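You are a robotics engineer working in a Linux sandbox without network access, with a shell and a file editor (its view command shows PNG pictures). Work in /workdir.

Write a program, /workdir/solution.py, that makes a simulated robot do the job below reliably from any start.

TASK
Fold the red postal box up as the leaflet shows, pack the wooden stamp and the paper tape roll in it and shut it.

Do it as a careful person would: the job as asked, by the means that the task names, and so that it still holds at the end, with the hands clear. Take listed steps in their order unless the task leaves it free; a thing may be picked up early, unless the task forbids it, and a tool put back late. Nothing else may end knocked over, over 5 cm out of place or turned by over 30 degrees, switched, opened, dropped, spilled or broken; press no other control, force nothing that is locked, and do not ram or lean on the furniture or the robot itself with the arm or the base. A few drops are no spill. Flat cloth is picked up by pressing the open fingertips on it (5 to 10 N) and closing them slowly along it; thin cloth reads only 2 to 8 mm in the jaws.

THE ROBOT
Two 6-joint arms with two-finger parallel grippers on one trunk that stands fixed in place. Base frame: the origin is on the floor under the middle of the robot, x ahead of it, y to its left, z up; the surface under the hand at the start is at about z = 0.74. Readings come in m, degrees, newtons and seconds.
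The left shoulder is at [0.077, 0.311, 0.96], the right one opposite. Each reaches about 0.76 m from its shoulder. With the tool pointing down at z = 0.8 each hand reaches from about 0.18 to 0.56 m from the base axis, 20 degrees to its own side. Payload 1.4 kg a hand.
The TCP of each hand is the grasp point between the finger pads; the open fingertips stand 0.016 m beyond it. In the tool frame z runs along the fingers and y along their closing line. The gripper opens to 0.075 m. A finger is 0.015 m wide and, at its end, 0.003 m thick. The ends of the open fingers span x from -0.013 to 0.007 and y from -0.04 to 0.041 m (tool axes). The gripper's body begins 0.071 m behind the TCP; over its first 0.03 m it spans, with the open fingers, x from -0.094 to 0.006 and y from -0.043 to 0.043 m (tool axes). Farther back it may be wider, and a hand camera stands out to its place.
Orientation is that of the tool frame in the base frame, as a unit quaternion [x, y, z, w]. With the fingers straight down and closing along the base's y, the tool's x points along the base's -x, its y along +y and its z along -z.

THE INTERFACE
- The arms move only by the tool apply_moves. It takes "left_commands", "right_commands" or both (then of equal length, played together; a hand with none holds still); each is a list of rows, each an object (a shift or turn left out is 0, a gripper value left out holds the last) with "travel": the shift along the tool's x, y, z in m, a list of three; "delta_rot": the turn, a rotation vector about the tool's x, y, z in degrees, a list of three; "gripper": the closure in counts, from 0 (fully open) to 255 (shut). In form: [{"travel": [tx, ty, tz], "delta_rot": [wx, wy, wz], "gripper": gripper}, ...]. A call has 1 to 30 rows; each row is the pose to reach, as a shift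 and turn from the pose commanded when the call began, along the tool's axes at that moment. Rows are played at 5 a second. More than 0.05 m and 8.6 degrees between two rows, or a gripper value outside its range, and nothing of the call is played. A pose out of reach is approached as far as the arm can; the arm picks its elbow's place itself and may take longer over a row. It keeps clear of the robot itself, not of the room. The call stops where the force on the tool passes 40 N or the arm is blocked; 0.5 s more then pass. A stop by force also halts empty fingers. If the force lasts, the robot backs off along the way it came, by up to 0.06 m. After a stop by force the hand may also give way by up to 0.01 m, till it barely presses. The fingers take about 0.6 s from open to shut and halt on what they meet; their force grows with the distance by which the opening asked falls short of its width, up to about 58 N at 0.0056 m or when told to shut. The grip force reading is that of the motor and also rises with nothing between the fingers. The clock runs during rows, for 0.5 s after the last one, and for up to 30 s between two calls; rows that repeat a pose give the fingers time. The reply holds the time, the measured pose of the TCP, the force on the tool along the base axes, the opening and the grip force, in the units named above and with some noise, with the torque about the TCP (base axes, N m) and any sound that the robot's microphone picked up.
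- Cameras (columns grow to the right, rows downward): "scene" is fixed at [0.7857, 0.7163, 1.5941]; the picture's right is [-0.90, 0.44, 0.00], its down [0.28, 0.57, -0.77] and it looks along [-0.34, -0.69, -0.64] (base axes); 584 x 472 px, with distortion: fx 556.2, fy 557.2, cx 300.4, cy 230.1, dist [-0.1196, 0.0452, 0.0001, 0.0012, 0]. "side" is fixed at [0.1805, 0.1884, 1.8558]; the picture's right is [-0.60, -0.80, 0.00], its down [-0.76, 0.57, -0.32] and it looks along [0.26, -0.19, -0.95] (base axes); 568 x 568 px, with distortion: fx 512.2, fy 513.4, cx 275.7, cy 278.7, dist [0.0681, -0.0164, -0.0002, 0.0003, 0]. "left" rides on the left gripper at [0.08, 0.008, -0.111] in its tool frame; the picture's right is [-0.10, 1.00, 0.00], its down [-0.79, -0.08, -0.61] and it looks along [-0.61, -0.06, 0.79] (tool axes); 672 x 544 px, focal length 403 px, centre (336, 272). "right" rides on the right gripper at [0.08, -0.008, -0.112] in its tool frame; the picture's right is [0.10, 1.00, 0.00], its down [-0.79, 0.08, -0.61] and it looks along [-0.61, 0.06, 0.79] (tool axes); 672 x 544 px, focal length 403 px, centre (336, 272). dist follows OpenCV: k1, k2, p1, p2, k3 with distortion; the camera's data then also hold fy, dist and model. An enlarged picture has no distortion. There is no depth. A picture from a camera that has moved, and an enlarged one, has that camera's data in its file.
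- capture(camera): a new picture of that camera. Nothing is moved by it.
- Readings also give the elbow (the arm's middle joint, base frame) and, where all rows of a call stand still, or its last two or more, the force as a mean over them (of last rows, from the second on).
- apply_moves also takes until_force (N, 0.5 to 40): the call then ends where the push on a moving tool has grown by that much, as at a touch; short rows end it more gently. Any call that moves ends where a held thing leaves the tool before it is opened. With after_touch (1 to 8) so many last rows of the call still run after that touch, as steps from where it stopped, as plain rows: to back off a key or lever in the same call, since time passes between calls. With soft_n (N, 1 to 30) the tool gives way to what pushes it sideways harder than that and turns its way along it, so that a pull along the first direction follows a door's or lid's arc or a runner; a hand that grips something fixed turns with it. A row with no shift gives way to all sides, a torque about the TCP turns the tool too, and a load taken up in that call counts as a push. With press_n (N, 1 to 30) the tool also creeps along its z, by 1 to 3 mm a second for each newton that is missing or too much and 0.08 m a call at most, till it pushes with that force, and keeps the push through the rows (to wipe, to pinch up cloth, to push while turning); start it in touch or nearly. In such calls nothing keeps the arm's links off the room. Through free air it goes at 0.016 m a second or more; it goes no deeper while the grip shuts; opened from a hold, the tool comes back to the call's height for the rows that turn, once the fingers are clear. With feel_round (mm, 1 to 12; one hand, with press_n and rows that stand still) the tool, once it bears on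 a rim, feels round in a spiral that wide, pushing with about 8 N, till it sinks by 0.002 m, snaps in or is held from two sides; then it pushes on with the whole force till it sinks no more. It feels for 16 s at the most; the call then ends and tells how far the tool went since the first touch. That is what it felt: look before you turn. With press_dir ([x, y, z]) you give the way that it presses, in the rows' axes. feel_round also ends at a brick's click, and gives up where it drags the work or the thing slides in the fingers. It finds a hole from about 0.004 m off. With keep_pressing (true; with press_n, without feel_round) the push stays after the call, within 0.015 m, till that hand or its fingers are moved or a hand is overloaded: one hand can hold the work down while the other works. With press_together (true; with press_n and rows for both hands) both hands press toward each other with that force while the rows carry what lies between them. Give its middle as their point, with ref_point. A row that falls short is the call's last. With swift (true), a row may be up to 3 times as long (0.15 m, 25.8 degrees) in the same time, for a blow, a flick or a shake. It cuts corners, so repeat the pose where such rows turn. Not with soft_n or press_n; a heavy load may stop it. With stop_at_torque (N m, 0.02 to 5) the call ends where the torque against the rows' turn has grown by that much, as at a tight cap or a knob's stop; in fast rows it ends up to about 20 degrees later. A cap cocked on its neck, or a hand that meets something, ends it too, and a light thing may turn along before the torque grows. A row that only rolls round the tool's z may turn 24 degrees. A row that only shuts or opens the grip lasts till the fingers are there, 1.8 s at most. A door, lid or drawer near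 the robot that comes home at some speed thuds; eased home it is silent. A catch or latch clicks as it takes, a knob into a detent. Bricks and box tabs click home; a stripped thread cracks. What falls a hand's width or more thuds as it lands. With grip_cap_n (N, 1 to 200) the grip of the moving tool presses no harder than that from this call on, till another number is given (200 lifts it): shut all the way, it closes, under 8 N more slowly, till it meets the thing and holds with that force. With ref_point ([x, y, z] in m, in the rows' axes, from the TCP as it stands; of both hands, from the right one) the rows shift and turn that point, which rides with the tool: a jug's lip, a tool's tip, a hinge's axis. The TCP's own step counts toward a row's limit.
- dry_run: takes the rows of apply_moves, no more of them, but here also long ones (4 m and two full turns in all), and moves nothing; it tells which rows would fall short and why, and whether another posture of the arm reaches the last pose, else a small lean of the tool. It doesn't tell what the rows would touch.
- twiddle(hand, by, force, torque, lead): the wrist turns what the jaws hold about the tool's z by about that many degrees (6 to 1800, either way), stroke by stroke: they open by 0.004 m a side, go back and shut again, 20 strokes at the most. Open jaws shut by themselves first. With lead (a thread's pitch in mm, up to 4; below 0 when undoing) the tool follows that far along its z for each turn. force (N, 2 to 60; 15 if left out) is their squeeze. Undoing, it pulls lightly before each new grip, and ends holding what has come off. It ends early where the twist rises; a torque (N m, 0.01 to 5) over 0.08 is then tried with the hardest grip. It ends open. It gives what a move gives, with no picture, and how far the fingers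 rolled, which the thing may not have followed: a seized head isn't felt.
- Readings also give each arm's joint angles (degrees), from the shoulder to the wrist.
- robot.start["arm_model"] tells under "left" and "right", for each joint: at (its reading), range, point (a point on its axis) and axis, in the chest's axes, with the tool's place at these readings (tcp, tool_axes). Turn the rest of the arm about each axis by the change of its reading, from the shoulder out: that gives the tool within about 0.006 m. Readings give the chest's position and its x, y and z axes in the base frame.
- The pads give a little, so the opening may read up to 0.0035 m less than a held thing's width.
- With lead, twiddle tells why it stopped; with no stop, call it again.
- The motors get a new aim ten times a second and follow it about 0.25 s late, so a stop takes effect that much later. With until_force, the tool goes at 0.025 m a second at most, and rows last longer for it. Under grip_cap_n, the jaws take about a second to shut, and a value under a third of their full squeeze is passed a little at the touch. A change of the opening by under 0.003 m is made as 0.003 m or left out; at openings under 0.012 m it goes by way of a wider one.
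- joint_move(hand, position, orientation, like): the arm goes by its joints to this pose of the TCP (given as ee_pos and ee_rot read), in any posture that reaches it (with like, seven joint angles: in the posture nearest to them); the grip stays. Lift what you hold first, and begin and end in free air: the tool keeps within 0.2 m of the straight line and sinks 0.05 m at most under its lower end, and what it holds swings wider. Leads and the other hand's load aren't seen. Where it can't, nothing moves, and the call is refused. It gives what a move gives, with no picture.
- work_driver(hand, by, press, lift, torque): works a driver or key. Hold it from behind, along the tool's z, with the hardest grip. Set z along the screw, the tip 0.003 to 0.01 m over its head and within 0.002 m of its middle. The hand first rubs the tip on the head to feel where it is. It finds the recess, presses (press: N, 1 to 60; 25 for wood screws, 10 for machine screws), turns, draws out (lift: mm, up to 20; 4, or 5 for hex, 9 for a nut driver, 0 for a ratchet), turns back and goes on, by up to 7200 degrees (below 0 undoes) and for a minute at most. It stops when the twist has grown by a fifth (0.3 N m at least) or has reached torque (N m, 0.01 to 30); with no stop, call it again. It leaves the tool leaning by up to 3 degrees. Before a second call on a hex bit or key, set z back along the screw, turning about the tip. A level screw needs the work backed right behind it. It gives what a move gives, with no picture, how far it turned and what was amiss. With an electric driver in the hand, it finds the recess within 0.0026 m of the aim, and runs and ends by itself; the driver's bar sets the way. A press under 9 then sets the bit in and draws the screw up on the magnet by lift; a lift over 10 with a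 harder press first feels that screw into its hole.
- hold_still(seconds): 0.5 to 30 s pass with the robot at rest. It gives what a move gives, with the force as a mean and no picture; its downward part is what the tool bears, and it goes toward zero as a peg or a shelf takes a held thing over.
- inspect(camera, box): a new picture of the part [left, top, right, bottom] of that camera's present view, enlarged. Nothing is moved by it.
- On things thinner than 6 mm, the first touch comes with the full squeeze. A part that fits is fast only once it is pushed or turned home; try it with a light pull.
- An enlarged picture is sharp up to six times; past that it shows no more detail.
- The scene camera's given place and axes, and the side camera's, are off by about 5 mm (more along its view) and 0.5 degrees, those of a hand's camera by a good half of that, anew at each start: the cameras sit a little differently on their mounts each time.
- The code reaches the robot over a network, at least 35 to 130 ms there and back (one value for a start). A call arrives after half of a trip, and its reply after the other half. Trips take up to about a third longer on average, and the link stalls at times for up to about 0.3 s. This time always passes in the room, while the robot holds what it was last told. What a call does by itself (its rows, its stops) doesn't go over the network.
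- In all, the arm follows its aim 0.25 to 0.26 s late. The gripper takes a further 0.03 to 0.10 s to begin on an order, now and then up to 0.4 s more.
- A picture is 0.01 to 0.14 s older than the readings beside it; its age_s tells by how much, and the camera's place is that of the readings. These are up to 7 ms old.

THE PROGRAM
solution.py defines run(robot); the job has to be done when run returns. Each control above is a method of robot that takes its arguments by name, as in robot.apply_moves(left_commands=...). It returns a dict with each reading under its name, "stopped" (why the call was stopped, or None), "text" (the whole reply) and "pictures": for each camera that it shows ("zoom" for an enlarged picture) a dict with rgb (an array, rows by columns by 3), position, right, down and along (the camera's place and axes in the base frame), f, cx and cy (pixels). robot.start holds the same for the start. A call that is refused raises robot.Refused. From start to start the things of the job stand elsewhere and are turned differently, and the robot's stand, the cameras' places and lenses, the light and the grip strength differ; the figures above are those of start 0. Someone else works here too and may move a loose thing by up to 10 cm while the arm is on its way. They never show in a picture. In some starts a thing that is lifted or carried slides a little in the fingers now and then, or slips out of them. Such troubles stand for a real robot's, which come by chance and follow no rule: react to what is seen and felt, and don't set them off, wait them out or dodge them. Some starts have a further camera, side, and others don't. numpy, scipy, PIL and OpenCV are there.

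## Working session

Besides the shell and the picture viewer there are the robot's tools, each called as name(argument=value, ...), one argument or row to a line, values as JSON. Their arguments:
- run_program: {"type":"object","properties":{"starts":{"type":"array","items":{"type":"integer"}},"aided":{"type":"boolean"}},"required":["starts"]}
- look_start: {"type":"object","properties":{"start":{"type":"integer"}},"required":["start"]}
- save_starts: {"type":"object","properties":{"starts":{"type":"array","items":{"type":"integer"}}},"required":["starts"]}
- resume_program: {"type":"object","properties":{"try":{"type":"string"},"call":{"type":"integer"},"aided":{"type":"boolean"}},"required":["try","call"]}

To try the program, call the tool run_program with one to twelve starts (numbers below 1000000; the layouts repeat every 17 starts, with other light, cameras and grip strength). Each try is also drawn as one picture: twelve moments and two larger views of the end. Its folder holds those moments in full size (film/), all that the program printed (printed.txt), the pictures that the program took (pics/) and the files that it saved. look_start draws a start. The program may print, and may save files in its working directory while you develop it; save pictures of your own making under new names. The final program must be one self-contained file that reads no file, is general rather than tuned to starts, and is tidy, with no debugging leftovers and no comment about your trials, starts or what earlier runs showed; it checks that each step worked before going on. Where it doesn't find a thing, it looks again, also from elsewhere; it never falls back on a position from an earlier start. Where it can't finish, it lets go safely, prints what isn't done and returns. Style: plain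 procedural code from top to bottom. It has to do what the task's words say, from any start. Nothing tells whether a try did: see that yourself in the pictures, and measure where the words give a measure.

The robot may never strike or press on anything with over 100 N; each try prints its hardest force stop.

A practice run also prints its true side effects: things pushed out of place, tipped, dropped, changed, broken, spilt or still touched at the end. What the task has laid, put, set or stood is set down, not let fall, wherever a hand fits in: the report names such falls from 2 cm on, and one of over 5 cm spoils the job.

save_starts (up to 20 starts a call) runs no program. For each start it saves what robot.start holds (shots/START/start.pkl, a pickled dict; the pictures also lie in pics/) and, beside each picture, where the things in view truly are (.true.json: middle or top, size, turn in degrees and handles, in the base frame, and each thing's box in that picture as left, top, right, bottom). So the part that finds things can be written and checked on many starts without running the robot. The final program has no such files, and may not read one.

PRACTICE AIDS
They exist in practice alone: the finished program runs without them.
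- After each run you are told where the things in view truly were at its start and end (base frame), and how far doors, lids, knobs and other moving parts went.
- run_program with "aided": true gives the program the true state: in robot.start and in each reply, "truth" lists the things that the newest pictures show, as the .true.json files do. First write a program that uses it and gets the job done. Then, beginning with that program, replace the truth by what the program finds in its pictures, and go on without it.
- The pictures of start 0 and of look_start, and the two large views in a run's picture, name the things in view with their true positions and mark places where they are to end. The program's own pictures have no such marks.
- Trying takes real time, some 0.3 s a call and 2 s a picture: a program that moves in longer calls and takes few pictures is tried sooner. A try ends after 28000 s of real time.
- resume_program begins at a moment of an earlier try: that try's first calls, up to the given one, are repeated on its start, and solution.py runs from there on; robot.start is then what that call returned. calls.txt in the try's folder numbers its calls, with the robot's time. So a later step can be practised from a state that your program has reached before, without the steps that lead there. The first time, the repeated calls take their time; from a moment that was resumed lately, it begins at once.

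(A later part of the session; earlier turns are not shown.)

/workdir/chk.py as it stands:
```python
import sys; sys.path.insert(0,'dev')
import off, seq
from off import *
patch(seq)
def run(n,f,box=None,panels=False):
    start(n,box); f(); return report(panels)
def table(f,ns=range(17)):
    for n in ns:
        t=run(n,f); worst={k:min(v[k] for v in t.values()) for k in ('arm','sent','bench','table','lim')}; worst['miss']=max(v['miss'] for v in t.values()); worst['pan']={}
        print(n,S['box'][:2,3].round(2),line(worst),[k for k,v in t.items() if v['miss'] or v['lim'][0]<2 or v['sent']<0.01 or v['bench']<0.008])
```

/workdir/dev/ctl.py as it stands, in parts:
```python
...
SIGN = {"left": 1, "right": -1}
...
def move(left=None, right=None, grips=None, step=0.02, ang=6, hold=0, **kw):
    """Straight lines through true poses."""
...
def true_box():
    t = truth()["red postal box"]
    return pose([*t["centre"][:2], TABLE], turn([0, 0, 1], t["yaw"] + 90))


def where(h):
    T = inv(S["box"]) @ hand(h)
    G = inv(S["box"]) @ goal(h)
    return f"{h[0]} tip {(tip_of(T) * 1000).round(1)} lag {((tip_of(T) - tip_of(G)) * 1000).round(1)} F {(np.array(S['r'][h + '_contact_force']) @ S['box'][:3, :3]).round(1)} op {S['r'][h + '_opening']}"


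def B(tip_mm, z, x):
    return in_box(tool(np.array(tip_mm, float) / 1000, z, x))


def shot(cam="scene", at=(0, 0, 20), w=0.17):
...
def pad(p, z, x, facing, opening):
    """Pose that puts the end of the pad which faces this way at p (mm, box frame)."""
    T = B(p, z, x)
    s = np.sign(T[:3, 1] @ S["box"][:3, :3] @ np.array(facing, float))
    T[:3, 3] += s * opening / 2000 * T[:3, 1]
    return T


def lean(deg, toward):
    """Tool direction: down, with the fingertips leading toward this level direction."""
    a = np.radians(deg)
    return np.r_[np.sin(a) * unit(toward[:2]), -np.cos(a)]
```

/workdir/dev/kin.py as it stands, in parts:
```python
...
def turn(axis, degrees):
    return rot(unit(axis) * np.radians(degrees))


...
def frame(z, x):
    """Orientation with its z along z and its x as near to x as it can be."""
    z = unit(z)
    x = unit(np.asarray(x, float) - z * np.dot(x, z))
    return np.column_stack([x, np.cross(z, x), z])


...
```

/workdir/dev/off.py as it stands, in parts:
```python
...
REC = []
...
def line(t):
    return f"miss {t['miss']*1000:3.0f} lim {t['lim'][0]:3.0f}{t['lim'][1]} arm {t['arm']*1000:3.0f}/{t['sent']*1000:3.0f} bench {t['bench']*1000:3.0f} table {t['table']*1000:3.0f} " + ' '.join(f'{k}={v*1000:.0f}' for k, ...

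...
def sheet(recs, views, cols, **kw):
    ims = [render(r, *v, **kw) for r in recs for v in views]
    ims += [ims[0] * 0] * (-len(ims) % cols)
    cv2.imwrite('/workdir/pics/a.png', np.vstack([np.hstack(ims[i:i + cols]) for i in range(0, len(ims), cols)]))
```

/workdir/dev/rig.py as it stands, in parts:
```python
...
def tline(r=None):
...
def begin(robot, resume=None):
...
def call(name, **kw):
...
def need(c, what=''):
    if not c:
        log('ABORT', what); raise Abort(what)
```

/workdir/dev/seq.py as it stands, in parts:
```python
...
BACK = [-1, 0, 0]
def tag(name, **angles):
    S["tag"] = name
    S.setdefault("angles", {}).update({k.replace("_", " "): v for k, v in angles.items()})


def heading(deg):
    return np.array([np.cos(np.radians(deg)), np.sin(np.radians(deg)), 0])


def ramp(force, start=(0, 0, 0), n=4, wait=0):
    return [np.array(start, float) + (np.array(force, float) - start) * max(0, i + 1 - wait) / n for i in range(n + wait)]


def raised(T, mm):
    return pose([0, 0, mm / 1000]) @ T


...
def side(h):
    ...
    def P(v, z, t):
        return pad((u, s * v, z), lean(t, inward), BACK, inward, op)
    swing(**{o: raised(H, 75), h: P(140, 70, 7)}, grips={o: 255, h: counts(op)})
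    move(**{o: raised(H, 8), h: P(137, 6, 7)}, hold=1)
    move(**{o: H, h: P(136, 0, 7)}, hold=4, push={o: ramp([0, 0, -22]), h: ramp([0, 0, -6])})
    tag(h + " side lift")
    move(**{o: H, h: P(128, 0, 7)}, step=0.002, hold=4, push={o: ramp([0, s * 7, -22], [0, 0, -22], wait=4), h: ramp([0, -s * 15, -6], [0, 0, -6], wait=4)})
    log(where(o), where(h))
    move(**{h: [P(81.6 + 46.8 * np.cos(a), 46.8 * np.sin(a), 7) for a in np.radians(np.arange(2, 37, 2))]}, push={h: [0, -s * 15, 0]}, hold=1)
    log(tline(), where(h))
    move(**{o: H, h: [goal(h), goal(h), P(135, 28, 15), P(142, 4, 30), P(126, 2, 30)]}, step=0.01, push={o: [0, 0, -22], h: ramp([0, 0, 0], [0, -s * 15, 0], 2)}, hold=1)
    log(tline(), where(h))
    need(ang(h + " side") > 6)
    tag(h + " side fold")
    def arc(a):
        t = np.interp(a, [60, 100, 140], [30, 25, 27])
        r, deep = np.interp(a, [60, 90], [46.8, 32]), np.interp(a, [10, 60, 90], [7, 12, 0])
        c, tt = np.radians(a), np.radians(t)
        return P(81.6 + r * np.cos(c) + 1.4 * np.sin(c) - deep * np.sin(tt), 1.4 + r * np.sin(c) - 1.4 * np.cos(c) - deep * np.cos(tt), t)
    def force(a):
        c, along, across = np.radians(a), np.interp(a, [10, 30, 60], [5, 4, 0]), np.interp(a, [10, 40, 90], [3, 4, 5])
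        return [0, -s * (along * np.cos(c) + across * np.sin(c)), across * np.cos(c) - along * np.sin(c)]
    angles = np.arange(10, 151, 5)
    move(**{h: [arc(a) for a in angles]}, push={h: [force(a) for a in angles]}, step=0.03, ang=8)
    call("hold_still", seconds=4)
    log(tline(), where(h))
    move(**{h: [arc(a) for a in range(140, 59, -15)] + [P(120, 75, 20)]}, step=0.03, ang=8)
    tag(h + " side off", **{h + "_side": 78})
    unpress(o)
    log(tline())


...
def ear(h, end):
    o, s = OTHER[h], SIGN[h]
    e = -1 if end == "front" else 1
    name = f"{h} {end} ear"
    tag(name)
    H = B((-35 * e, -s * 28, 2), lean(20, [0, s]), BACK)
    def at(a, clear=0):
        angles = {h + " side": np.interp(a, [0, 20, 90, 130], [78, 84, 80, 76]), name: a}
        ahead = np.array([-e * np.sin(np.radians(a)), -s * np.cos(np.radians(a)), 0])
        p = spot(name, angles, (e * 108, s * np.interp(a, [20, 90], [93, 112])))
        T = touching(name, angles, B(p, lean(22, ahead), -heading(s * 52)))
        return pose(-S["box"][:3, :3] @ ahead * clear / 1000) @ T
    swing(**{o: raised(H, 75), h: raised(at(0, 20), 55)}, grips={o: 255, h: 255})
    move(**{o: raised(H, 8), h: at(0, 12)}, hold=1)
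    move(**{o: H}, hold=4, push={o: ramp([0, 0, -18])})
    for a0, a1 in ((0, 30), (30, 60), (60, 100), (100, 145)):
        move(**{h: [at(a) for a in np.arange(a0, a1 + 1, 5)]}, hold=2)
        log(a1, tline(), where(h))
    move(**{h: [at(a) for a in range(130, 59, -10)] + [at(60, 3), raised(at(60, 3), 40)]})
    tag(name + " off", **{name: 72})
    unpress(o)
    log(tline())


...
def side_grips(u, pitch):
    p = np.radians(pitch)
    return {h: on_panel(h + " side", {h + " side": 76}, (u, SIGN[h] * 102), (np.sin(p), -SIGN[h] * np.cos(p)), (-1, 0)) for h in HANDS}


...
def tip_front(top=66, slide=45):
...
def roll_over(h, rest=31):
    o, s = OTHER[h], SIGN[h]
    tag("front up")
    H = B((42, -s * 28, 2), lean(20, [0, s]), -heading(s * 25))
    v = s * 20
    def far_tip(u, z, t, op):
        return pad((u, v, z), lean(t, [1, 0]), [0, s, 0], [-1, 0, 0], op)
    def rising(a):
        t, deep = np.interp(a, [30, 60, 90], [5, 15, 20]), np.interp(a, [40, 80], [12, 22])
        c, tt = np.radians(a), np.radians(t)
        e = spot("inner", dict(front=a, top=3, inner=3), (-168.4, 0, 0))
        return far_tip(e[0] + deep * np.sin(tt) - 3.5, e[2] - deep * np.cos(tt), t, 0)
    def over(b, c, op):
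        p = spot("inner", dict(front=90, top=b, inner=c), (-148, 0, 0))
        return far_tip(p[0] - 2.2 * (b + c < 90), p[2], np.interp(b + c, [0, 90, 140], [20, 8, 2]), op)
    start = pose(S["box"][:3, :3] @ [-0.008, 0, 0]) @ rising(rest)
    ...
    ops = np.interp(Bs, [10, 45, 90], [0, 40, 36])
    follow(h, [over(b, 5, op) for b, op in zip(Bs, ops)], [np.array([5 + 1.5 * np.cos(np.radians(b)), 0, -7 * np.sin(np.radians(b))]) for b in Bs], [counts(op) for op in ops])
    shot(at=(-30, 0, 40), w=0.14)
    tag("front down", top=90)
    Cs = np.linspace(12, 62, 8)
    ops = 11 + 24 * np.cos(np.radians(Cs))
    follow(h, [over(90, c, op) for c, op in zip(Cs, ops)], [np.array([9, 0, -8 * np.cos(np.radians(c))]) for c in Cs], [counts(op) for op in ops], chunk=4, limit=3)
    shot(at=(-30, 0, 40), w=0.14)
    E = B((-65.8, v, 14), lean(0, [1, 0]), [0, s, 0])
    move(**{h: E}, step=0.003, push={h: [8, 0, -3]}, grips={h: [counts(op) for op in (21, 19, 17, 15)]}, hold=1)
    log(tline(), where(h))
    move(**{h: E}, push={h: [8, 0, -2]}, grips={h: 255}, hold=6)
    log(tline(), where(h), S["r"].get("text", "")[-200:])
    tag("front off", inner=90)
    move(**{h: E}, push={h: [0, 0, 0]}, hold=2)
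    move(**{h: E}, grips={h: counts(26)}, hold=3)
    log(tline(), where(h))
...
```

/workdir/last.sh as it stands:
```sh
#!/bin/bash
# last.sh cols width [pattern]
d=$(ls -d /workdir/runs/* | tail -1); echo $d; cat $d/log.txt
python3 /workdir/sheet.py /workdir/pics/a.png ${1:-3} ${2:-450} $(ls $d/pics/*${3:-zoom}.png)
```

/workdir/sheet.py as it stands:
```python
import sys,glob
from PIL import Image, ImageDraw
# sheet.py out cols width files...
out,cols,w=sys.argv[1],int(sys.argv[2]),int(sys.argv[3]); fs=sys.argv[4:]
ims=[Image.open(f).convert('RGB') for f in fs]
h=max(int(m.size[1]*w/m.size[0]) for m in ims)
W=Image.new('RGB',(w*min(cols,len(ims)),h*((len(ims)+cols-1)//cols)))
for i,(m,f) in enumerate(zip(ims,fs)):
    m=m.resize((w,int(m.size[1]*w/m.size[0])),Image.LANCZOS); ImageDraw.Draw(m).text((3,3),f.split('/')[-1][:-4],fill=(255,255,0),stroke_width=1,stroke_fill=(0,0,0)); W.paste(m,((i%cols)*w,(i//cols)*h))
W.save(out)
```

```bash
cd /workdir; cat > e9.py <<'E'
from e8h import *
E
cat > e9.py <<'E'
from chk import *
def f():
    S['angles']={'left side':76,'right side':76,'left front ear':73,'right front ear':73}
    seq.roll_over('right')
run(0,f,box=(.38,0,0))
R=[r for r in REC if r['last']]
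sheet([R[i] for i in (4,8)],[(180,15),(180,89),(-90,10)],3,size=420,span=0.6,centre=(-10,0,130))
E
python3 e9.py
```

```text
(no output)
```

View /workdir/pics/a.png

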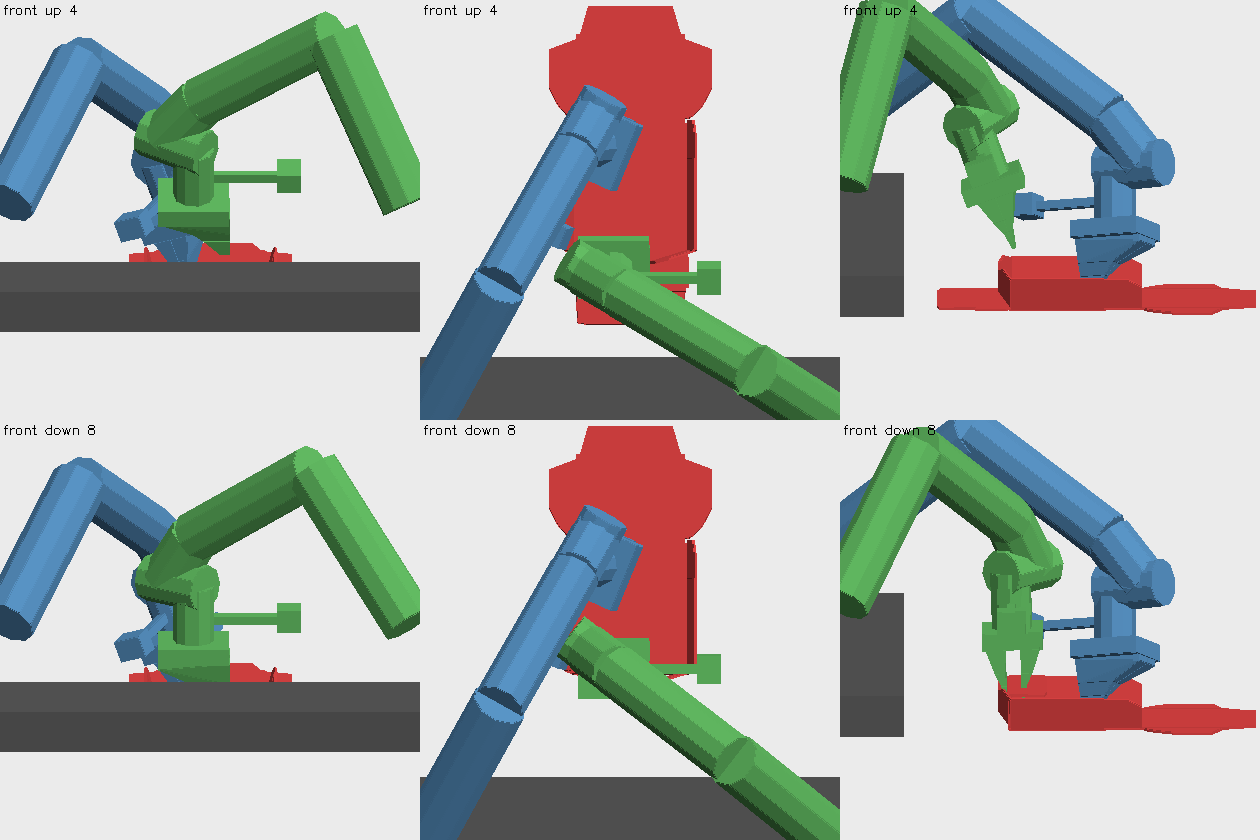

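```bash
cd /workdir; python3 - <<'E'
s=open('dev/seq.py').read()
s=s.replace('''    H = B((42, -s * 28, 2), lean(20, [0, s]), -heading(s * 25))
    v = s * 20
    def far_tip(u, z, t, op):
        return pad((u, v, z), lean(t, [1, 0]), [0, s, 0], [-1, 0, 0], op)
''','''    H = B((42, -s * 36, 2), lean(20, [0, s]), -heading(s * 10))
    v = s * 42
    def far_tip(u, z, t, op):
        R = turn([0, -1, 0], t) @ frame(lean(14, [0, -s]), [0, s, 0])
        return pad((u, v, z + 1.5), R[:, 2], R[:, 0], [-1, 0, 0], op)
''')
s=s.replace("E = B((-65.8, v, 14), lean(0, [1, 0]), [0, s, 0])","E = far_tip(-65.8, 13, 0, 0)")
open('dev/seq.py','w').write(s)
E
python3 e8.py
```

```text
(0.345, 0, 0)
tip front 58 miss   0 lim   2l3 arm 112/112 bench  -5 table  74 
tip front off 8 miss   0 lim  36r4 arm 121/121 bench 131 table  78 
front up 40 miss   0 lim  25r3 arm  40/ 40 bench  -5 table  60 
front over 12 miss   0 lim  31r3 arm  44/ 51 bench  57 table  60 
front down 28 miss   0 lim  38r3 arm  39/ 36 bench  76 table  60 
front off 18 miss   0 lim  40r3 arm  42/ 42 bench  76 table  60 
(0.42, 0, 0)
tip front 58 miss   0 lim  14l3 arm 112/112 bench  67 table  74 
tip front off 8 miss   0 lim  20r4 arm 121/121 bench 111 table  78 
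front up 40 miss   0 lim  21l4 arm  39/ 39 bench  48 table  60 
front over 12 miss   0 lim  43r3 arm  44/ 56 bench 104 table  60 
front down 28 miss   0 lim  44l4 arm  39/ 45 bench 104 table  60 
front off 18 miss   0 lim  33l4 arm  42/ 42 bench 104 table  60 
tip front 62 miss   0 lim   7r3 arm 112/112 bench  26 table  74 l:left side=-1 l:left back ear=-1 r:right side=-1 r:right back ear=-1
tip front off 10 miss   0 lim  20l4 arm 121/121 bench 112 table  78 
front up 38 miss   0 lim  22l4 arm  45/ 45 bench  11 table  60 r:inner=1 l:base=-1
front over 12 miss   0 lim  38r3 arm  44/ 43 bench  93 table  60 l:base=-1 r:top=4 r:inner=-1 r:right front ear=-1 r:front=3
front down 24 miss   0 lim  45l4 arm  39/ 32 bench 106 table  60 l:base=-1 r:front=-1 r:top=-1 r:inner=-1 r:right front ear=-1
front off 26 miss   0 lim  34l4 arm  36/ 36 bench 106 table  60 l:base=-1 r:front=-1 r:top=-1 r:inner=-1 r:right front ear=-1
```

resume_program(
  try="025_start0",
  call=78,
  aided=true,
)

```text
start 0: the program ran to its end; ended at 212 s after 28 calls; force stops 0; side effects: kit box inner is still touched; picture: runs/026_start0/film.png
truly, at the start (base frame, m): red postal box middle [0.389, -0.012, 0.741], turned -97.0 degrees; wooden stamp middle [0.374, 0.184, 0.749], turned -5.0 degrees; red postal box inside top [0.391, -0.012, 0.743], turned -97.0 degrees; paper tape roll middle [0.388, -0.258, 0.749], turned 84.0 degrees; red postal box right side middle [0.375, -0.117, 0.741], turned to -0.0 degrees (shut 90.0, open 0.0); red postal box right front ear middle [0.281, -0.104, 0.741], turned to -0.0 degrees (shut 90.0, open 0.0); red postal box right back ear middle [0.467, -0.128, 0.741], turned to 0.0 degrees (shut 90.0, open 0.0); red postal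 box front wall middle [0.296, 0.0, 0.741], turned to -0.0 degrees (shut 90.0, open 0.0); red postal box wall top middle [0.269, 0.003, 0.741], turned to -0.0 degrees (shut 90.0, open 0.0); red postal box back wall middle [0.481, -0.024, 0.741], turned to -0.0 degrees (shut 90.0, open 0.0); red postal box right lid wing middle [0.559, -0.13, 0.741], turned to 0.0 degrees (shut 90.0, open 0.0); red postal box inner wall middle [0.242, 0.007, 0.741], turned to 0.0 degrees (shut 90.0, open 0.0); red postal box lid middle [0.569, -0.035, 0.741], turned to 0.0 degrees (shut 90.0, open 0.0); red postal box left side middle [0.402, 0.093, 0.741], turned to -0.0 degrees (shut 90.0, open 0.0); red postal box left front ear middle [0.308, 0.105, 0.741], turned to -0.0 degrees (shut 90.0, open 0.0); red postal box left back ear middle [0.494, 0.081, 0.741], turned to 0.0 degrees (shut 90.0, open 0.0)
truly, at the end (base frame, m): red postal box middle [0.397, -0.013, 0.741], turned -96.0 degrees; wooden stamp middle [0.374, 0.184, 0.749], turned -5.0 degrees; red postal box inside top [0.399, -0.014, 0.743], turned -96.0 degrees; paper tape roll middle [0.388, -0.258, 0.749], turned 84.0 degrees; red postal box inner wall middle [0.34, -0.008, 0.812], turned to 13.0 degrees (shut 90.0, open 0.0); red postal box wall top middle [0.323, -0.006, 0.792], turned to 38.1 degrees (shut 90.0, open 0.0); red postal box right front ear middle [0.325, -0.065, 0.772], turned to 87.0 degrees (shut 90.0, open 0.0); red postal box left side middle [0.406, 0.073, 0.765], turned to 76.7 degrees (shut 90.0, open 0.0); red postal box left back ear middle [0.498, 0.064, 0.765], turned to -0.3 degrees (shut 90.0, open 0.0); red postal box front wall middle [0.325, -0.006, 0.765], turned to 80.9 degrees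 (shut 90.0, open 0.0); red postal box right side middle [0.389, -0.1, 0.765], turned to 76.8 degrees (shut 90.0, open 0.0); red postal box back wall middle [0.49, -0.022, 0.741], turned to -0.0 degrees (shut 90.0, open 0.0); red postal box left front ear middle [0.336, 0.052, 0.772], turned to 87.0 degrees (shut 90.0, open 0.0); red postal box right back ear middle [0.481, -0.109, 0.765], turned to -0.6 degrees (shut 90.0, open 0.0); red postal box lid middle [0.578, -0.031, 0.742], turned to 0.0 degrees (shut 90.0, open 0.0); red postal box left lid wing middle [0.59, 0.063, 0.742], turned to 0.1 degrees (shut 90.0, open 0.0)
truly, parts that move: red postal box right side turns from 90 (shut) to 0 (open) degrees: -0 at the start, -0 to 80 on the way, 76.8 at the end; red postal box right front ear turns from 90 (shut) to 0 (open) degrees: -0 at the start, -1.1 to 142.4 on the way, 87 at the end; red postal box right back ear turns from 90 (shut) to 0 (open) degrees: 0 at the start, -1.1 to 0 on the way, -0.6 at the end; red postal box front wall turns from 90 (shut) to 0 (open) degrees: -0 at the start, -0 to 98.3 on the way, 80.9 at the end; red postal box wall top turns from 90 (shut) to 0 (open) degrees: -0 at the start, -0 to 55.1 on the way, 38.1 at the end; red postal box back wall turns from 90 (shut) to 0 (open) degrees: -0 at the start, -1 to 0.3 on the way, -0 at the end; red postal box right lid wing turns from 90 (shut) to 0 (open) degrees: 0 at the start, 0 to 0.1 on the way, 0.1 at the end; red postal box inner wall turns from 90 (shut) to 0 (open) degrees: 0 at the start, 0 to 24.6 on the way, 13 at the end
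```

```bash
cd /workdir; ./last.sh 4 380 | sed 's/box=\[//; s/, 0.74[0-9]\]//' | cut -c1-330
```

```text
/workdir/runs/026_start0
[81] 0.39, -0.013,-7,t0 Rside=76 Lside=75 Rbackear=-1 Rfrontear=74 Lfrontear=72 l tip [44.7 85.2 20.6] lag [-0.3 -1.3 -0.6] F [-2.4 -0.   0.4] op 0.0021 r tip [ 42.8 -86.4  21. ] lag [-2.2  0.1 -0.2] F [-2.7 -0.9  0.3] op 0.002
[82] 0.379, -0.011, 0.776],-7,t28 Rside=75 Lside=75 Rbackear=-1 backwall=-1 Rfrontear=74 Lfrontear=71 frontwall=24 walltop=3 l tip [20.2 84.8 71.4] lag [-8.9 -1.7 -4.2] F [ 2.9 -0.4  0.3] op 0.0021 r tip [ 19.7 -85.6  70.5] lag [-9.4  0.9 -5.1] F [ 2.6  2.3 -0.2] op 0.002
[83] 0.384, -0.011, 0.804],-6,t64 Rside=76 Lside=74 Rbackear=-1 backwall=-1 Rfrontear=81 Lfrontear=80 frontwall=64 walltop=1 l tip [ -3.6  85.6 109.8] lag [-7.8 -0.9 -4. ] F [ 0.8 -0.8  1. ] op 0.0021 r tip [ -2.7 -85.  106.6] lag [-6.9  1.5 -7.2] F [0.1 0.2 3.2] op 0.002
[87] 0.391, -0.013,-7,t0 Rside=76 Lside=76 Rbackear=-1 Rfrontear=73 Lfrontear=71 frontwall=30 walltop=1
[91] 0.394, -0.013,-6,t0 innerwall=5 Lside=72 walltop=6 Rfrontear=77 frontwall=57 Lfrontear=76 Rside=73 Rbackear=-1 r tip [-117.8  -40.    81. ] lag [2.6 2.  9.1] F [-2.9 -1.5  1.3] op 0.0 [-0.3 -0.2 -1.1]
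[92] 0.394, -0.013,-6,t0 innerwall=6 Lside=71 walltop=8 Rfrontear=98 frontwall=93 Lfrontear=97 Rside=72 Rbackear=-1 r tip [-60.  -42.1  80.5] lag [ 1.6 -0.1 -0.8] F [-4.3 -3.2  1.9] op 0.0 [-0.5 -0.2 -1. ]
[93] 0.395, -0.013,-6,t0 innerwall=14 walltop=32 Lside=70 Rfrontear=115 frontwall=97 Rside=70 Lfrontear=113 Rbackear=-1 r tip [-47.2 -40.9  70.9] lag [21.1  1.1  3.6] F [-5.6 -1.2  3.3] op 0.0396 [-2.5 -0.1 -0.4]
[94] 0.395, -0.013,-6,t0 innerwall=21 walltop=45 Rfrontear=125 Lside=74 frontwall=98 Rside=74 Lfrontear=125 Rbackear=-1 r tip [-41.2 -41.4  56.7] lag [14.9  0.6  9. ] F [-5.1 -2.2 11.3] op 0.0367 [-4.3 -0.2 -1.5]
[96] 0.395, -0.013,-6,t0 innerwall=24 Rfrontear=130 walltop=47 Lside=75 frontwall=98 Rside=74 Lfrontear=128 Rbackear=-1 r tip [-34.  -41.5  56. ] lag [23.   0.5 18.4] F [-10.8  -3.4  13.1] op 0.0297 [-2.8 -0.1 -2.2]
[97] 0.395, -0.013,-6,t0 innerwall=25 Rfrontear=131 walltop=48 Lside=76 frontwall=98 Rside=75 Lfrontear=129 Rbackear=-1 r tip [-33.1 -40.5  55. ] lag [27.9  1.5 25.3] F [-4.6 -2.9 17.3] op 0.0226 [-3.  -0.2 -3. ]
[99] 0.395, -0.013,-6,t0 innerwall=23 Rfrontear=132 walltop=51 Lside=76 frontwall=98 Rside=76 Lfrontear=131 Rbackear=-1 r tip [-30.8 -39.5  53.9] lag [35.   2.5 39.4] F [-8.5 -5.3 24.2] op 0.0152
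[100] 0.395, -0.013,-6,t0 innerwall=21 walltop=53 Rfrontear=135 Lside=76 frontwall=98 Rside=76 Lfrontear=135 Rbackear=-1 r tip [-31.4 -37.7  53.1] lag [34.4  4.3 38.6] F [-8.8 -5.9 22.2] op 0.0 -0.2091, 1.197]
right joints allow a turn about the tool's z of: [160.0, -80.0]
chest position: [-0.0007, -0.0001, 0.9599]
chest axes: [[1.0, 0.0, 0.0008], [0.0, 1.0, 0.0001], [-0.0008, -0.0001, 1.0]]
[102] 0.395, -0.013,-6,t0 innerwall=21 Lside=77 Rfrontear=136 walltop=55 Rside=77 frontwall=98 Lfrontear=136 Rbackear=-1 r tip [-25.2 -34.9  54.5] lag [40.6  7.1 40. ] F [ 1.1 -5.3 19.9] op 0.0256
[105] 0.397, -0.013,-6,t0 innerwall=13 walltop=38 Rfrontear=87 Lside=77 frontwall=81 Rside=77 Lfrontear=87 Rbackear=-1
```

View /workdir/pics/a.png

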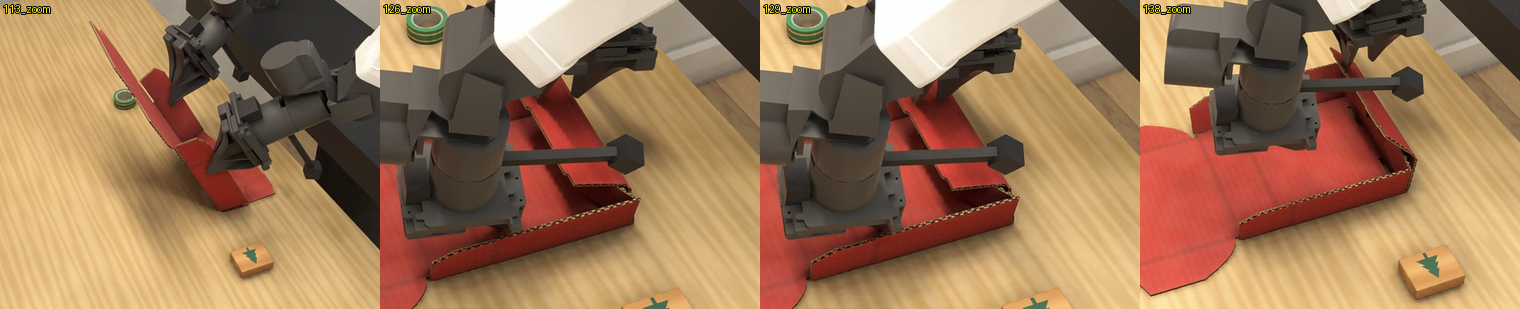

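```bash
cd /workdir; cat > solution.py <<'E'
import sys; sys.path.insert(0,'/workdir/dev')
from seq import *
def run(robot):
    begin(robot,(24,54))
    h='left'; s=1; op=42
    def P(v, z, t):
        return pad((0, s * v, z), lean(t, [0,-s]), BACK, [0,-s,0], op)
    def arc(a):
        t = np.interp(a, [60, 100, 140], [30, 25, 27])
        c = np.radians(a)
        return P(81.6 + 32 * np.cos(c) + 1.4 * np.sin(c), 1.4 + 32 * np.sin(c) - 1.4 * np.cos(c), t)
    def F(a,f):
        c=np.radians(a); return [0,-s*f*np.sin(c),f*np.cos(c)]
    def rest():
        move(**{h: [arc(a) for a in range(140, 59, -15)]},hold=2); log('rest',ang('left side'))
    def bend(f,a=150):
        A=range(75,a+1,15)
        move(**{h: [arc(a) for a in A]},push={h:[F(a,f) for a in A]},hold=3); log(f,ang('left side'),where(h))
    rest()
    for i in range(2):
        bend(5); rest()
    bend(5)
    for f in (10,15,22):
        move(**{h:arc(150)},push={h:F(160,f)},hold=4); log(f,tline(),where(h))
    rest()
    bend(5)
    move(**{h:arc(150)},push={h:F(160,15)},hold=4)
    call('hold_still',seconds=25); log(tline())
    rest()
E
```

```text
(no output)
```

resume_program(
  try="024_start0",
  call=54,
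  aided=true,
)

```text
start 0: the program ran to its end; ended at 167 s after 14 calls; force stops 0; side effects: kit box is still touched; picture: runs/027_start0/film.png
truly, at the start (base frame, m): red postal box middle [0.389, -0.012, 0.741], turned -97.0 degrees; wooden stamp middle [0.374, 0.184, 0.749], turned -5.0 degrees; red postal box inside top [0.391, -0.012, 0.743], turned -97.0 degrees; paper tape roll middle [0.388, -0.258, 0.749], turned 84.0 degrees; red postal box right side middle [0.375, -0.117, 0.741], turned to -0.0 degrees (shut 90.0, open 0.0); red postal box right front ear middle [0.281, -0.104, 0.741], turned to -0.0 degrees (shut 90.0, open 0.0); red postal box right back ear middle [0.467, -0.128, 0.741], turned to 0.0 degrees (shut 90.0, open 0.0); red postal box front wall middle [0.296, 0.0, 0.741], turned to -0.0 degrees (shut 90.0, open 0.0); red postal box wall top middle [0.269, 0.003, 0.741], turned to -0.0 degrees (shut 90.0, open 0.0); red postal box back wall middle [0.481, -0.024, 0.741], turned to -0.0 degrees (shut 90.0, open 0.0); red postal box right lid wing middle [0.559, -0.13, 0.741], turned to 0.0 degrees (shut 90.0, open 0.0); red postal box inner wall middle [0.242, 0.007, 0.741], turned to 0.0 degrees (shut 90.0, open 0.0); red postal box lid middle [0.569, -0.035, 0.741], turned to 0.0 degrees (shut 90.0, open 0.0); red postal box left side middle [0.402, 0.093, 0.741], turned to -0.0 degrees (shut 90.0, open 0.0); red postal box left front ear middle [0.308, 0.105, 0.741], turned to -0.0 degrees (shut 90.0, open 0.0); red postal box left back ear middle [0.494, 0.081, 0.741], turned to 0.0 degrees (shut 90.0, open 0.0)
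truly, at the end (base frame, m): red postal box middle [0.389, -0.012, 0.741], turned -97.0 degrees; wooden stamp middle [0.374, 0.184, 0.749], turned -5.0 degrees; red postal box inside top [0.39, -0.012, 0.743], turned -97.0 degrees; paper tape roll middle [0.388, -0.258, 0.749], turned 84.0 degrees; red postal box left side middle [0.399, 0.067, 0.766], turned to 95.3 degrees (shut 90.0, open 0.0); red postal box right side middle [0.378, -0.098, 0.765], turned to 78.3 degrees (shut 90.0, open 0.0); red postal box left front ear middle [0.315, 0.097, 0.767], turned to -41.9 degrees (shut 90.0, open 0.0); red postal box left back ear middle [0.486, 0.073, 0.767], turned to -41.9 degrees (shut 90.0, open 0.0); red postal box front wall middle [0.296, 0.0, 0.742], turned to 0.0 degrees (shut 90.0, open 0.0); red postal box right front ear middle [0.284, -0.086, 0.765], turned to -1.0 degrees (shut 90.0, open 0.0); red postal box back wall middle [0.481, -0.024, 0.741], turned to 0.1 degrees (shut 90.0, open 0.0); red postal box right back ear middle [0.47, -0.11, 0.765], turned to -1.0 degrees (shut 90.0, open 0.0); red postal box wall top middle [0.269, 0.003, 0.742], turned to -0.0 degrees (shut 90.0, open 0.0); red postal box inner wall middle [0.242, 0.007, 0.742], turned to -0.0 degrees (shut 90.0, open 0.0); red postal box lid middle [0.569, -0.035, 0.742], turned to -0.1 degrees (shut 90.0, open 0.0); red postal box left lid wing middle [0.584, 0.059, 0.742], turned to -0.0 degrees (shut 90.0, open 0.0)
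truly, parts that move: red postal box right side turns from 90 (shut) to 0 (open) degrees: -0 at the start, -0 to 136.1 on the way, 78.3 at the end; red postal box right front ear turns from 90 (shut) to 0 (open) degrees: -0 at the start, -3.3 to -0 on the way, -1 at the end; red postal box right back ear turns from 90 (shut) to 0 (open) degrees: 0 at the start, -3.3 to 0.1 on the way, -1 at the end; red postal box front wall turns from 90 (shut) to 0 (open) degrees: -0 at the start, -0 to -0 on the way, 0 at the end; red postal box wall top turns from 90 (shut) to 0 (open) degrees: -0 at the start, -0 to -0 on the way, -0 at the end; red postal box back wall turns from 90 (shut) to 0 (open) degrees: -0 at the start, -0 to 0.1 on the way, 0.1 at the end; red postal box right lid wing turns from 90 (shut) to 0 (open) degrees: 0 at the start, 0 to 0 on the way, -0 at the end; red postal box inner wall turns from 90 (shut) to 0 (open) degrees: 0 at the start, 0 to 0 on the way, -0 at the end
```

```bash
cd /workdir; cat > ll.sh <<'E'
#!/bin/bash
d=$(ls -d /workdir/runs/* | tail -1); echo $d; cat $d/log.txt | sed 's/box=\[//; s/, 0.74[0-9]\]//; s/ [LR]backear=-1//g; s/  */ /g' | cut -c1-${1:-300}
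E
chmod +x ll.sh; ./ll.sh
```

```text
/workdir/runs/027_start0
[55] rest 69.9
[56] 5 136.7 l tip [ 0.3 33.1 34.7] lag [ 0.3 -2.8 6.5] F [-2. 3.5 7.4] op 0.0415
[57] rest 74.7
[58] 5 136 l tip [ 1. 33.7 34.4] lag [ 1. -2.2 6.2] F [-0.8 2.8 4.9] op 0.0416
[59] rest 77.2
[60] 5 137 l tip [-1. 33.8 33.7] lag [-1. -2.1 5.5] F [-2.6 4.5 7.7] op 0.0416
[61] 10 0.389, -0.012,-7,t0 Lside=140 Rside=780 Lfrontear=-10 Rfrontear=-1 l tip [-1.3 33.3 31.6] lag [-1.3 -2.6 3.4] F [-2.1 2.7 10.5] op 0.0414
[62] 15 0.389, -0.012,-7,t0 Lside=144 Rside=78 Lbackear=-20 Lfrontear=-20 Rfrontear=-1 l tip [-1.5 31.9 28.8] lag [-1.5 -4. 0.7] F [-0.6 4.2 13.6] op 0.0413
[63] 22 0.389, -0.012,-7,t0 Lside=150 Rside=78 Lfrontear=-40 Lbackear=-40 Rfrontear=-1 l tip [-1.8 29.7 24.7] lag [-1.8 -6.2 -3.5] F [-1.1 4.9 17.9] op 0.0411
[64] rest 86
[65] 5 143.3 l tip [ 0.6 30.2 32.3] lag [ 0.6 -5.7 4.1] F [-0.7 2.7 4.4] op 0.0415
[67] 0.389, -0.012,-7,t0 Lside=159 Rside=78 Lbackear=-74 Lfrontear=-74 Rfrontear=-1
[68] rest 95.3
```

```bash
cd /workdir; python3 - <<'E'
s=open('dev/seq.py').read()
s=s.replace('''    move(**{h: [P(81.6 + 46.8 * np.cos(a), 46.8 * np.sin(a), 7) for a in np.radians(np.arange(2, 37, 2))]}, push={h: [0, -s * 15, 0]}, hold=1)
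''','''    angles = np.arange(2, 33, 2)
    move(**{h: [P(81.6 + 46.8 * np.cos(a), 46.8 * np.sin(a), 7) for a in np.radians(angles)]}, push={h: [[0, -s * np.interp(a, [12, 32], [15, 10]), 0] for a in angles]}, hold=1)
''')
s=s.replace("np.interp(a, [10, 40, 90], [3, 4, 5])","np.interp(a, [10, 40, 90, 135, 150], [3, 4, 5, 5, 14])")
s=s.replace('''    call("hold_still", seconds=4)
''','''    log(tline(), where(h))
    call("hold_still", seconds=14)
''')
s=s.replace("range(140, 59, -15)] + [P(120, 75, 20)]","range(140, 74, -13)] + [P(115, 75, 20)]").replace('''**{h + "_side": 78})''','''**{h + "_side": 88})''')
s=s.replace("np.interp(a, [0, 20, 90, 130], [78, 84, 80, 76])","88")
s=s.replace('''raised(at(0, 20), 55)}''','''raised(at(-20, 14), 55)}''').replace("h: at(0, 12)}","h: at(-20, 10)}")
s=s.replace('''    for a0, a1 in ((0, 30), (30, 60), (60, 100), (100, 145)):
        move(**{h: [at(a) for a in np.arange(a0, a1 + 1, 5)]}, hold=2)
        log(a1, tline(), where(h))
    move(**{h: [at(a) for a in range(130, 59, -10)] + [at(60, 3), raised(at(60, 3), 40)]})
''','''    for a0, a1, hold in ((-20, 90, 0), (97, 160, 12)):
        move(**{h: [at(a) for a in np.arange(a0, a1 + 1, 7)]}, hold=hold)
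        log(a1, tline(), where(h))
    move(**{h: [at(a) for a in range(140, 79, -12)] + [at(80, 3), raised(at(80, 3), 40)]})
''').replace("**{name: 72}","**{name: 86}")
s=s.replace('''{h + " side": 76}, (u, SIGN''','''{h + " side": 86}, (u, SIGN''')
open('dev/seq.py','w').write(s)
E
cat > e8.py <<'E'
from chk import *
def f():
    seq.side('right'); seq.side('left'); seq.ear('right','front'); seq.ear('left','front')
    seq.tip_front(); seq.roll_over('right')
for k,t in run(0,f,panels=True).items(): print(k,t['rows'],line(t))
E
python3 e8.py
cat > solution.py <<'E'
import sys; sys.path.insert(0,'/workdir/dev')
from seq import *
def run(robot):
    begin(robot,(9,36))
    S['friction']={h: np.radians([0.2, 0.85, 0.5, 0.5, 0.6, 0.5]) for h in HANDS}
    try:
        side('right'); side('left'); S['box']=true_box()
        ear('right','front'); ear('left','front'); S['box']=true_box()
        need(ang('left front ear')>70 and ang('right front ear')>70)
        tip_front(); need(ang('front wall')>20)
        S['box']=true_box()
        roll_over('right',ang('front wall')); shot()
    except Abort:
        shot()
E
```

```text
right side hold 26 miss   0 lim  22r4 arm  88/ 89 bench 100 table  57 l:base=-1 r:right side=2
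right side lift 38 miss   0 lim  44r3 arm  73/ 16 bench  98 table  57 l:base=-1 r:base=4 r:right side=-1
right side fold 40 miss   0 lim  44r3 arm  34/ 47 bench  99 table  57 l:base=-1 r:right side=2
right side off 10 miss   0 lim  45l4 arm  84/ 84 bench 123 table  57 l:base=-1
left side hold 16 miss   0 lim  36l4 arm  87/ 87 bench  77 table  57 l:left side=2 r:base=-1
left side lift 38 miss   0 lim  43l4 arm  72/ 19 bench  77 table  57 l:base=4 l:left side=-1 r:base=-1
left side fold 40 miss   0 lim  40l4 arm  33/ 42 bench  77 table  57 l:left side=2 r:base=-1
left side off 10 miss   0 lim  40l4 arm  83/ 83 bench 106 table  57 r:base=-1
right front ear 76 miss   0 lim  10r6 arm   7/  2 bench  25 table  46 l:base=-1 r:right front ear=-1
right front ear off 10 miss   0 lim  11r6 arm  67/ 67 bench  56 table  61 l:base=-1
left front ear 72 miss   0 lim  18r6 arm   6/  5 bench  25 table  46 r:base=-1 l:left front ear=-1
left front ear off 6 miss   0 lim  29l6 arm  71/ 71 bench  53 table  61 r:base=-1
tip front 62 miss   0 lim  12l4 arm  33/ 33 bench  28 table  77 r:right side=-1 r:right back ear=-1 l:left side=-1 l:left back ear=-1
tip front off 10 miss   0 lim  12l4 arm  55/ 55 bench 107 table  88 
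front up 38 miss   0 lim  15l4 arm  20/ 20 bench  11 table  60 r:inner=1 l:base=-1
front over 12 miss   0 lim  38r3 arm  44/ 43 bench  93 table  60 l:base=-1 r:top=4 r:inner=-1 r:front=3 r:right front ear=4
front down 24 miss   0 lim  45l4 arm  39/ 32 bench 106 table  60 l:base=-1 r:front=-1 r:top=-1 r:inner=-1 r:right front ear=-1
front off 26 miss   0 lim  34l4 arm  36/ 36 bench 106 table  60 l:base=-1 r:front=-1 r:top=-1 r:inner=-1 r:right front ear=-1
```

resume_program(
  try="009_start0",
  call=36,
  aided=true,
)

```text
start 0: the program ran to its end; ended at 77 s after 7 calls; force stops 0; side effects: kit box is still touched; picture: runs/028_start0/film.png
truly, at the start (base frame, m): red postal box middle [0.389, -0.012, 0.741], turned -97.0 degrees; wooden stamp middle [0.374, 0.184, 0.749], turned -5.0 degrees; red postal box inside top [0.391, -0.012, 0.743], turned -97.0 degrees; paper tape roll middle [0.388, -0.258, 0.749], turned 84.0 degrees; red postal box right side middle [0.375, -0.117, 0.741], turned to -0.0 degrees (shut 90.0, open 0.0); red postal box right front ear middle [0.281, -0.104, 0.741], turned to -0.0 degrees (shut 90.0, open 0.0); red postal box right back ear middle [0.467, -0.128, 0.741], turned to 0.0 degrees (shut 90.0, open 0.0); red postal box front wall middle [0.296, 0.0, 0.741], turned to -0.0 degrees (shut 90.0, open 0.0); red postal box wall top middle [0.269, 0.003, 0.741], turned to -0.0 degrees (shut 90.0, open 0.0); red postal box back wall middle [0.481, -0.024, 0.741], turned to -0.0 degrees (shut 90.0, open 0.0); red postal box right lid wing middle [0.559, -0.13, 0.741], turned to 0.0 degrees (shut 90.0, open 0.0); red postal box inner wall middle [0.242, 0.007, 0.741], turned to 0.0 degrees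 (shut 90.0, open 0.0); red postal box lid middle [0.569, -0.035, 0.741], turned to 0.0 degrees (shut 90.0, open 0.0); red postal box left side middle [0.402, 0.093, 0.741], turned to -0.0 degrees (shut 90.0, open 0.0); red postal box left front ear middle [0.308, 0.105, 0.741], turned to -0.0 degrees (shut 90.0, open 0.0); red postal box left back ear middle [0.494, 0.081, 0.741], turned to 0.0 degrees (shut 90.0, open 0.0)
truly, at the end (base frame, m): red postal box middle [0.389, -0.012, 0.741], turned -97.0 degrees; wooden stamp middle [0.374, 0.184, 0.749], turned -5.0 degrees; red postal box inside top [0.391, -0.012, 0.743], turned -97.0 degrees; paper tape roll middle [0.388, -0.258, 0.749], turned 84.0 degrees; red postal box right side middle [0.375, -0.117, 0.742], turned to 2.2 degrees (shut 90.0, open 0.0); red postal box left side middle [0.402, 0.093, 0.741], turned to 0.1 degrees (shut 90.0, open 0.0); red postal box front wall middle [0.296, 0.0, 0.741], turned to 0.0 degrees (shut 90.0, open 0.0); red postal box right back ear middle [0.467, -0.128, 0.742], turned to 0.0 degrees (shut 90.0, open 0.0); red postal box right front ear middle [0.281, -0.105, 0.742], turned to -0.0 degrees (shut 90.0, open 0.0); red postal box back wall middle [0.481, -0.024, 0.741], turned to 0.1 degrees (shut 90.0, open 0.0); red postal box left front ear middle [0.308, 0.105, 0.742], turned to 0.0 degrees (shut 90.0, open 0.0); red postal box wall top middle [0.269, 0.003, 0.742], turned to -0.0 degrees (shut 90.0, open 0.0); red postal box left back ear middle [0.494, 0.081, 0.741], turned to 0.1 degrees (shut 90.0, open 0.0); red postal box inner wall middle [0.242, 0.007, 0.742], turned to -0.0 degrees (shut 90.0, open 0.0); red postal box right lid wing middle [0.559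, -0.13, 0.742], turned to -0.0 degrees (shut 90.0, open 0.0); red postal box lid middle [0.569, -0.035, 0.742], turned to -0.0 degrees (shut 90.0, open 0.0)
truly, parts that move: red postal box right side turns from 90 (shut) to 0 (open) degrees: -0 at the start, -0 to 2.2 on the way, 2.2 at the end; red postal box right front ear turns from 90 (shut) to 0 (open) degrees: -0 at the start, -0 to -0 on the way, -0 at the end; red postal box right back ear turns from 90 (shut) to 0 (open) degrees: 0 at the start, 0 to 0 on the way, 0 at the end; red postal box front wall turns from 90 (shut) to 0 (open) degrees: -0 at the start, -0 to -0 on the way, 0 at the end; red postal box wall top turns from 90 (shut) to 0 (open) degrees: -0 at the start, -0 to -0 on the way, -0 at the end; red postal box back wall turns from 90 (shut) to 0 (open) degrees: -0 at the start, -0 to 0.1 on the way, 0.1 at the end; red postal box right lid wing turns from 90 (shut) to 0 (open) degrees: 0 at the start, 0 to 0 on the way, -0 at the end; red postal box inner wall turns from 90 (shut) to 0 (open) degrees: 0 at the start, 0 to 0 on the way, -0 at the end
```

```bash
cd /workdir; ./last.sh 4 380 >/dev/null; ./ll.sh 230
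```

```text
/workdir/runs/028_start0
[40] l tip [-10.3 18.7 -1.5] lag [-5.3 0.7 -3.5] F [ 2.3 8. 21.8] op 0.0 r tip [ -1. -100.6 2.2] lag [-1. 6.6 -0.4] F [ -3.4 -12.7 4.8] op 0.0429
[41] 0.389, -0.012,-7,t0 Rside=2 r tip [ 13. -52.9 42. ] lag [13. 47.5 14.6] F [ 0.8 -0.3 -1.4] op 0.042
[42] 0.389, -0.012,-7,t0 Rside=2 r tip [ 0.1 -109.2 12.7] lag [ 0.1 -1.4 0.2] F [-1.8 -1.8 1.1] op 0.042
[42] ABORT 
```

```bash
cd /workdir; python3 - <<'E'
s=open('dev/seq.py').read()
a=s.index('    angles = np.arange(2, 33, 2)'); b=s.index('    tag(h + " side fold")')
s=s[:a]+'''    angles = np.radians([10, 20, 30, 38, 38, 38])
    move(**{h: [P(81.6 + 46.8 * np.cos(a), 46.8 * np.sin(a), 7) for a in angles] + [P(135, 32, 12)]}, push={h: [[0, -s * f, z] for f, z in ((15, 3), (15, 3), (14, 2), (12, 1), (8, 0), (3, 0), (0, 0))]}, hold=1)
    log(tline(), where(h))
    move(**{o: H, h: [P(142, 8, 30), P(138, 1, 30)]}, step=0.015, push={o: [0, 0, -22]}, hold=1)
    move(**{o: H, h: P(128, 1, 30)}, step=0.0025, hold=2, push={o: ramp([0, s * 4, -22], [0, 0, -22], wait=2), h: [[0, 0, -2], [0, 0, -4]] + ramp([0, -s * 9, -4], [0, 0, -4])})
    log(tline(), where(h))
'''+s[b:]
s=s.replace("np.interp(a, [10, 30, 60], [5, 4, 0])","np.interp(a, [10, 30, 60], [8, 4, 0])").replace("[10, 60, 90], [7, 12, 0]","[5, 10, 60, 90], [3, 6, 12, 0]").replace("angles = np.arange(10, 151, 5)","angles = np.arange(5, 151, 5)")
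s=s.replace('''    log(tline(), where(h))
    call("hold_still", seconds=14)''','''    log(tline(), where(h)); need(ang(h + ' side') > 100)
    call("hold_still", seconds=14)''')
s=s.replace("H = B((-35 * e, -s * 28, 2), lean(20, [0, s]), BACK)","H = B((-35 * e, -s * 34, 2), lean(20, [0, s]), -heading(s * 15))")
open('dev/seq.py','w').write(s)
E
python3 e8.py | cut -c1-90 | head -12
```

```text
right side hold 26 miss   0 lim  22r4 arm  88/ 89 bench 100 table  57 l:base=-1 r:right si
right side lift 34 miss   0 lim  43r3 arm  70/ 17 bench  94 table  57 l:base=-1 r:base=4 r
right side fold 42 miss   0 lim  44r3 arm  34/ 32 bench  99 table  57 l:base=-1 r:right si
right side off 10 miss   0 lim  45l4 arm  84/ 84 bench 123 table  57 l:base=-1
left side hold 16 miss   0 lim  36l4 arm  87/ 87 bench  77 table  57 l:left side=2 r:base=
left side lift 32 miss   0 lim  42l4 arm  70/ 12 bench  77 table  57 l:base=4 l:left side=
left side fold 38 miss   0 lim  40l4 arm  33/ 36 bench  83 table  57 l:left side=-1 r:base
left side off 6 miss   0 lim  40l4 arm  83/ 83 bench 106 table  57 r:base=-1
right front ear 68 miss   0 lim  10r6 arm   7/ -2 bench  25 table  46 l:base=-1 r:right fr
right front ear off 6 miss   0 lim  11r6 arm  97/ 97 bench  56 table  61 l:base=-1
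left front ear 80 miss   0 lim  20l3 arm   8/  9 bench  25 table  46 r:base=-1 l:left fron
left front ear off 10 miss   0 lim  29l6 arm 101/101 bench  53 table  61 r:base=-1
```

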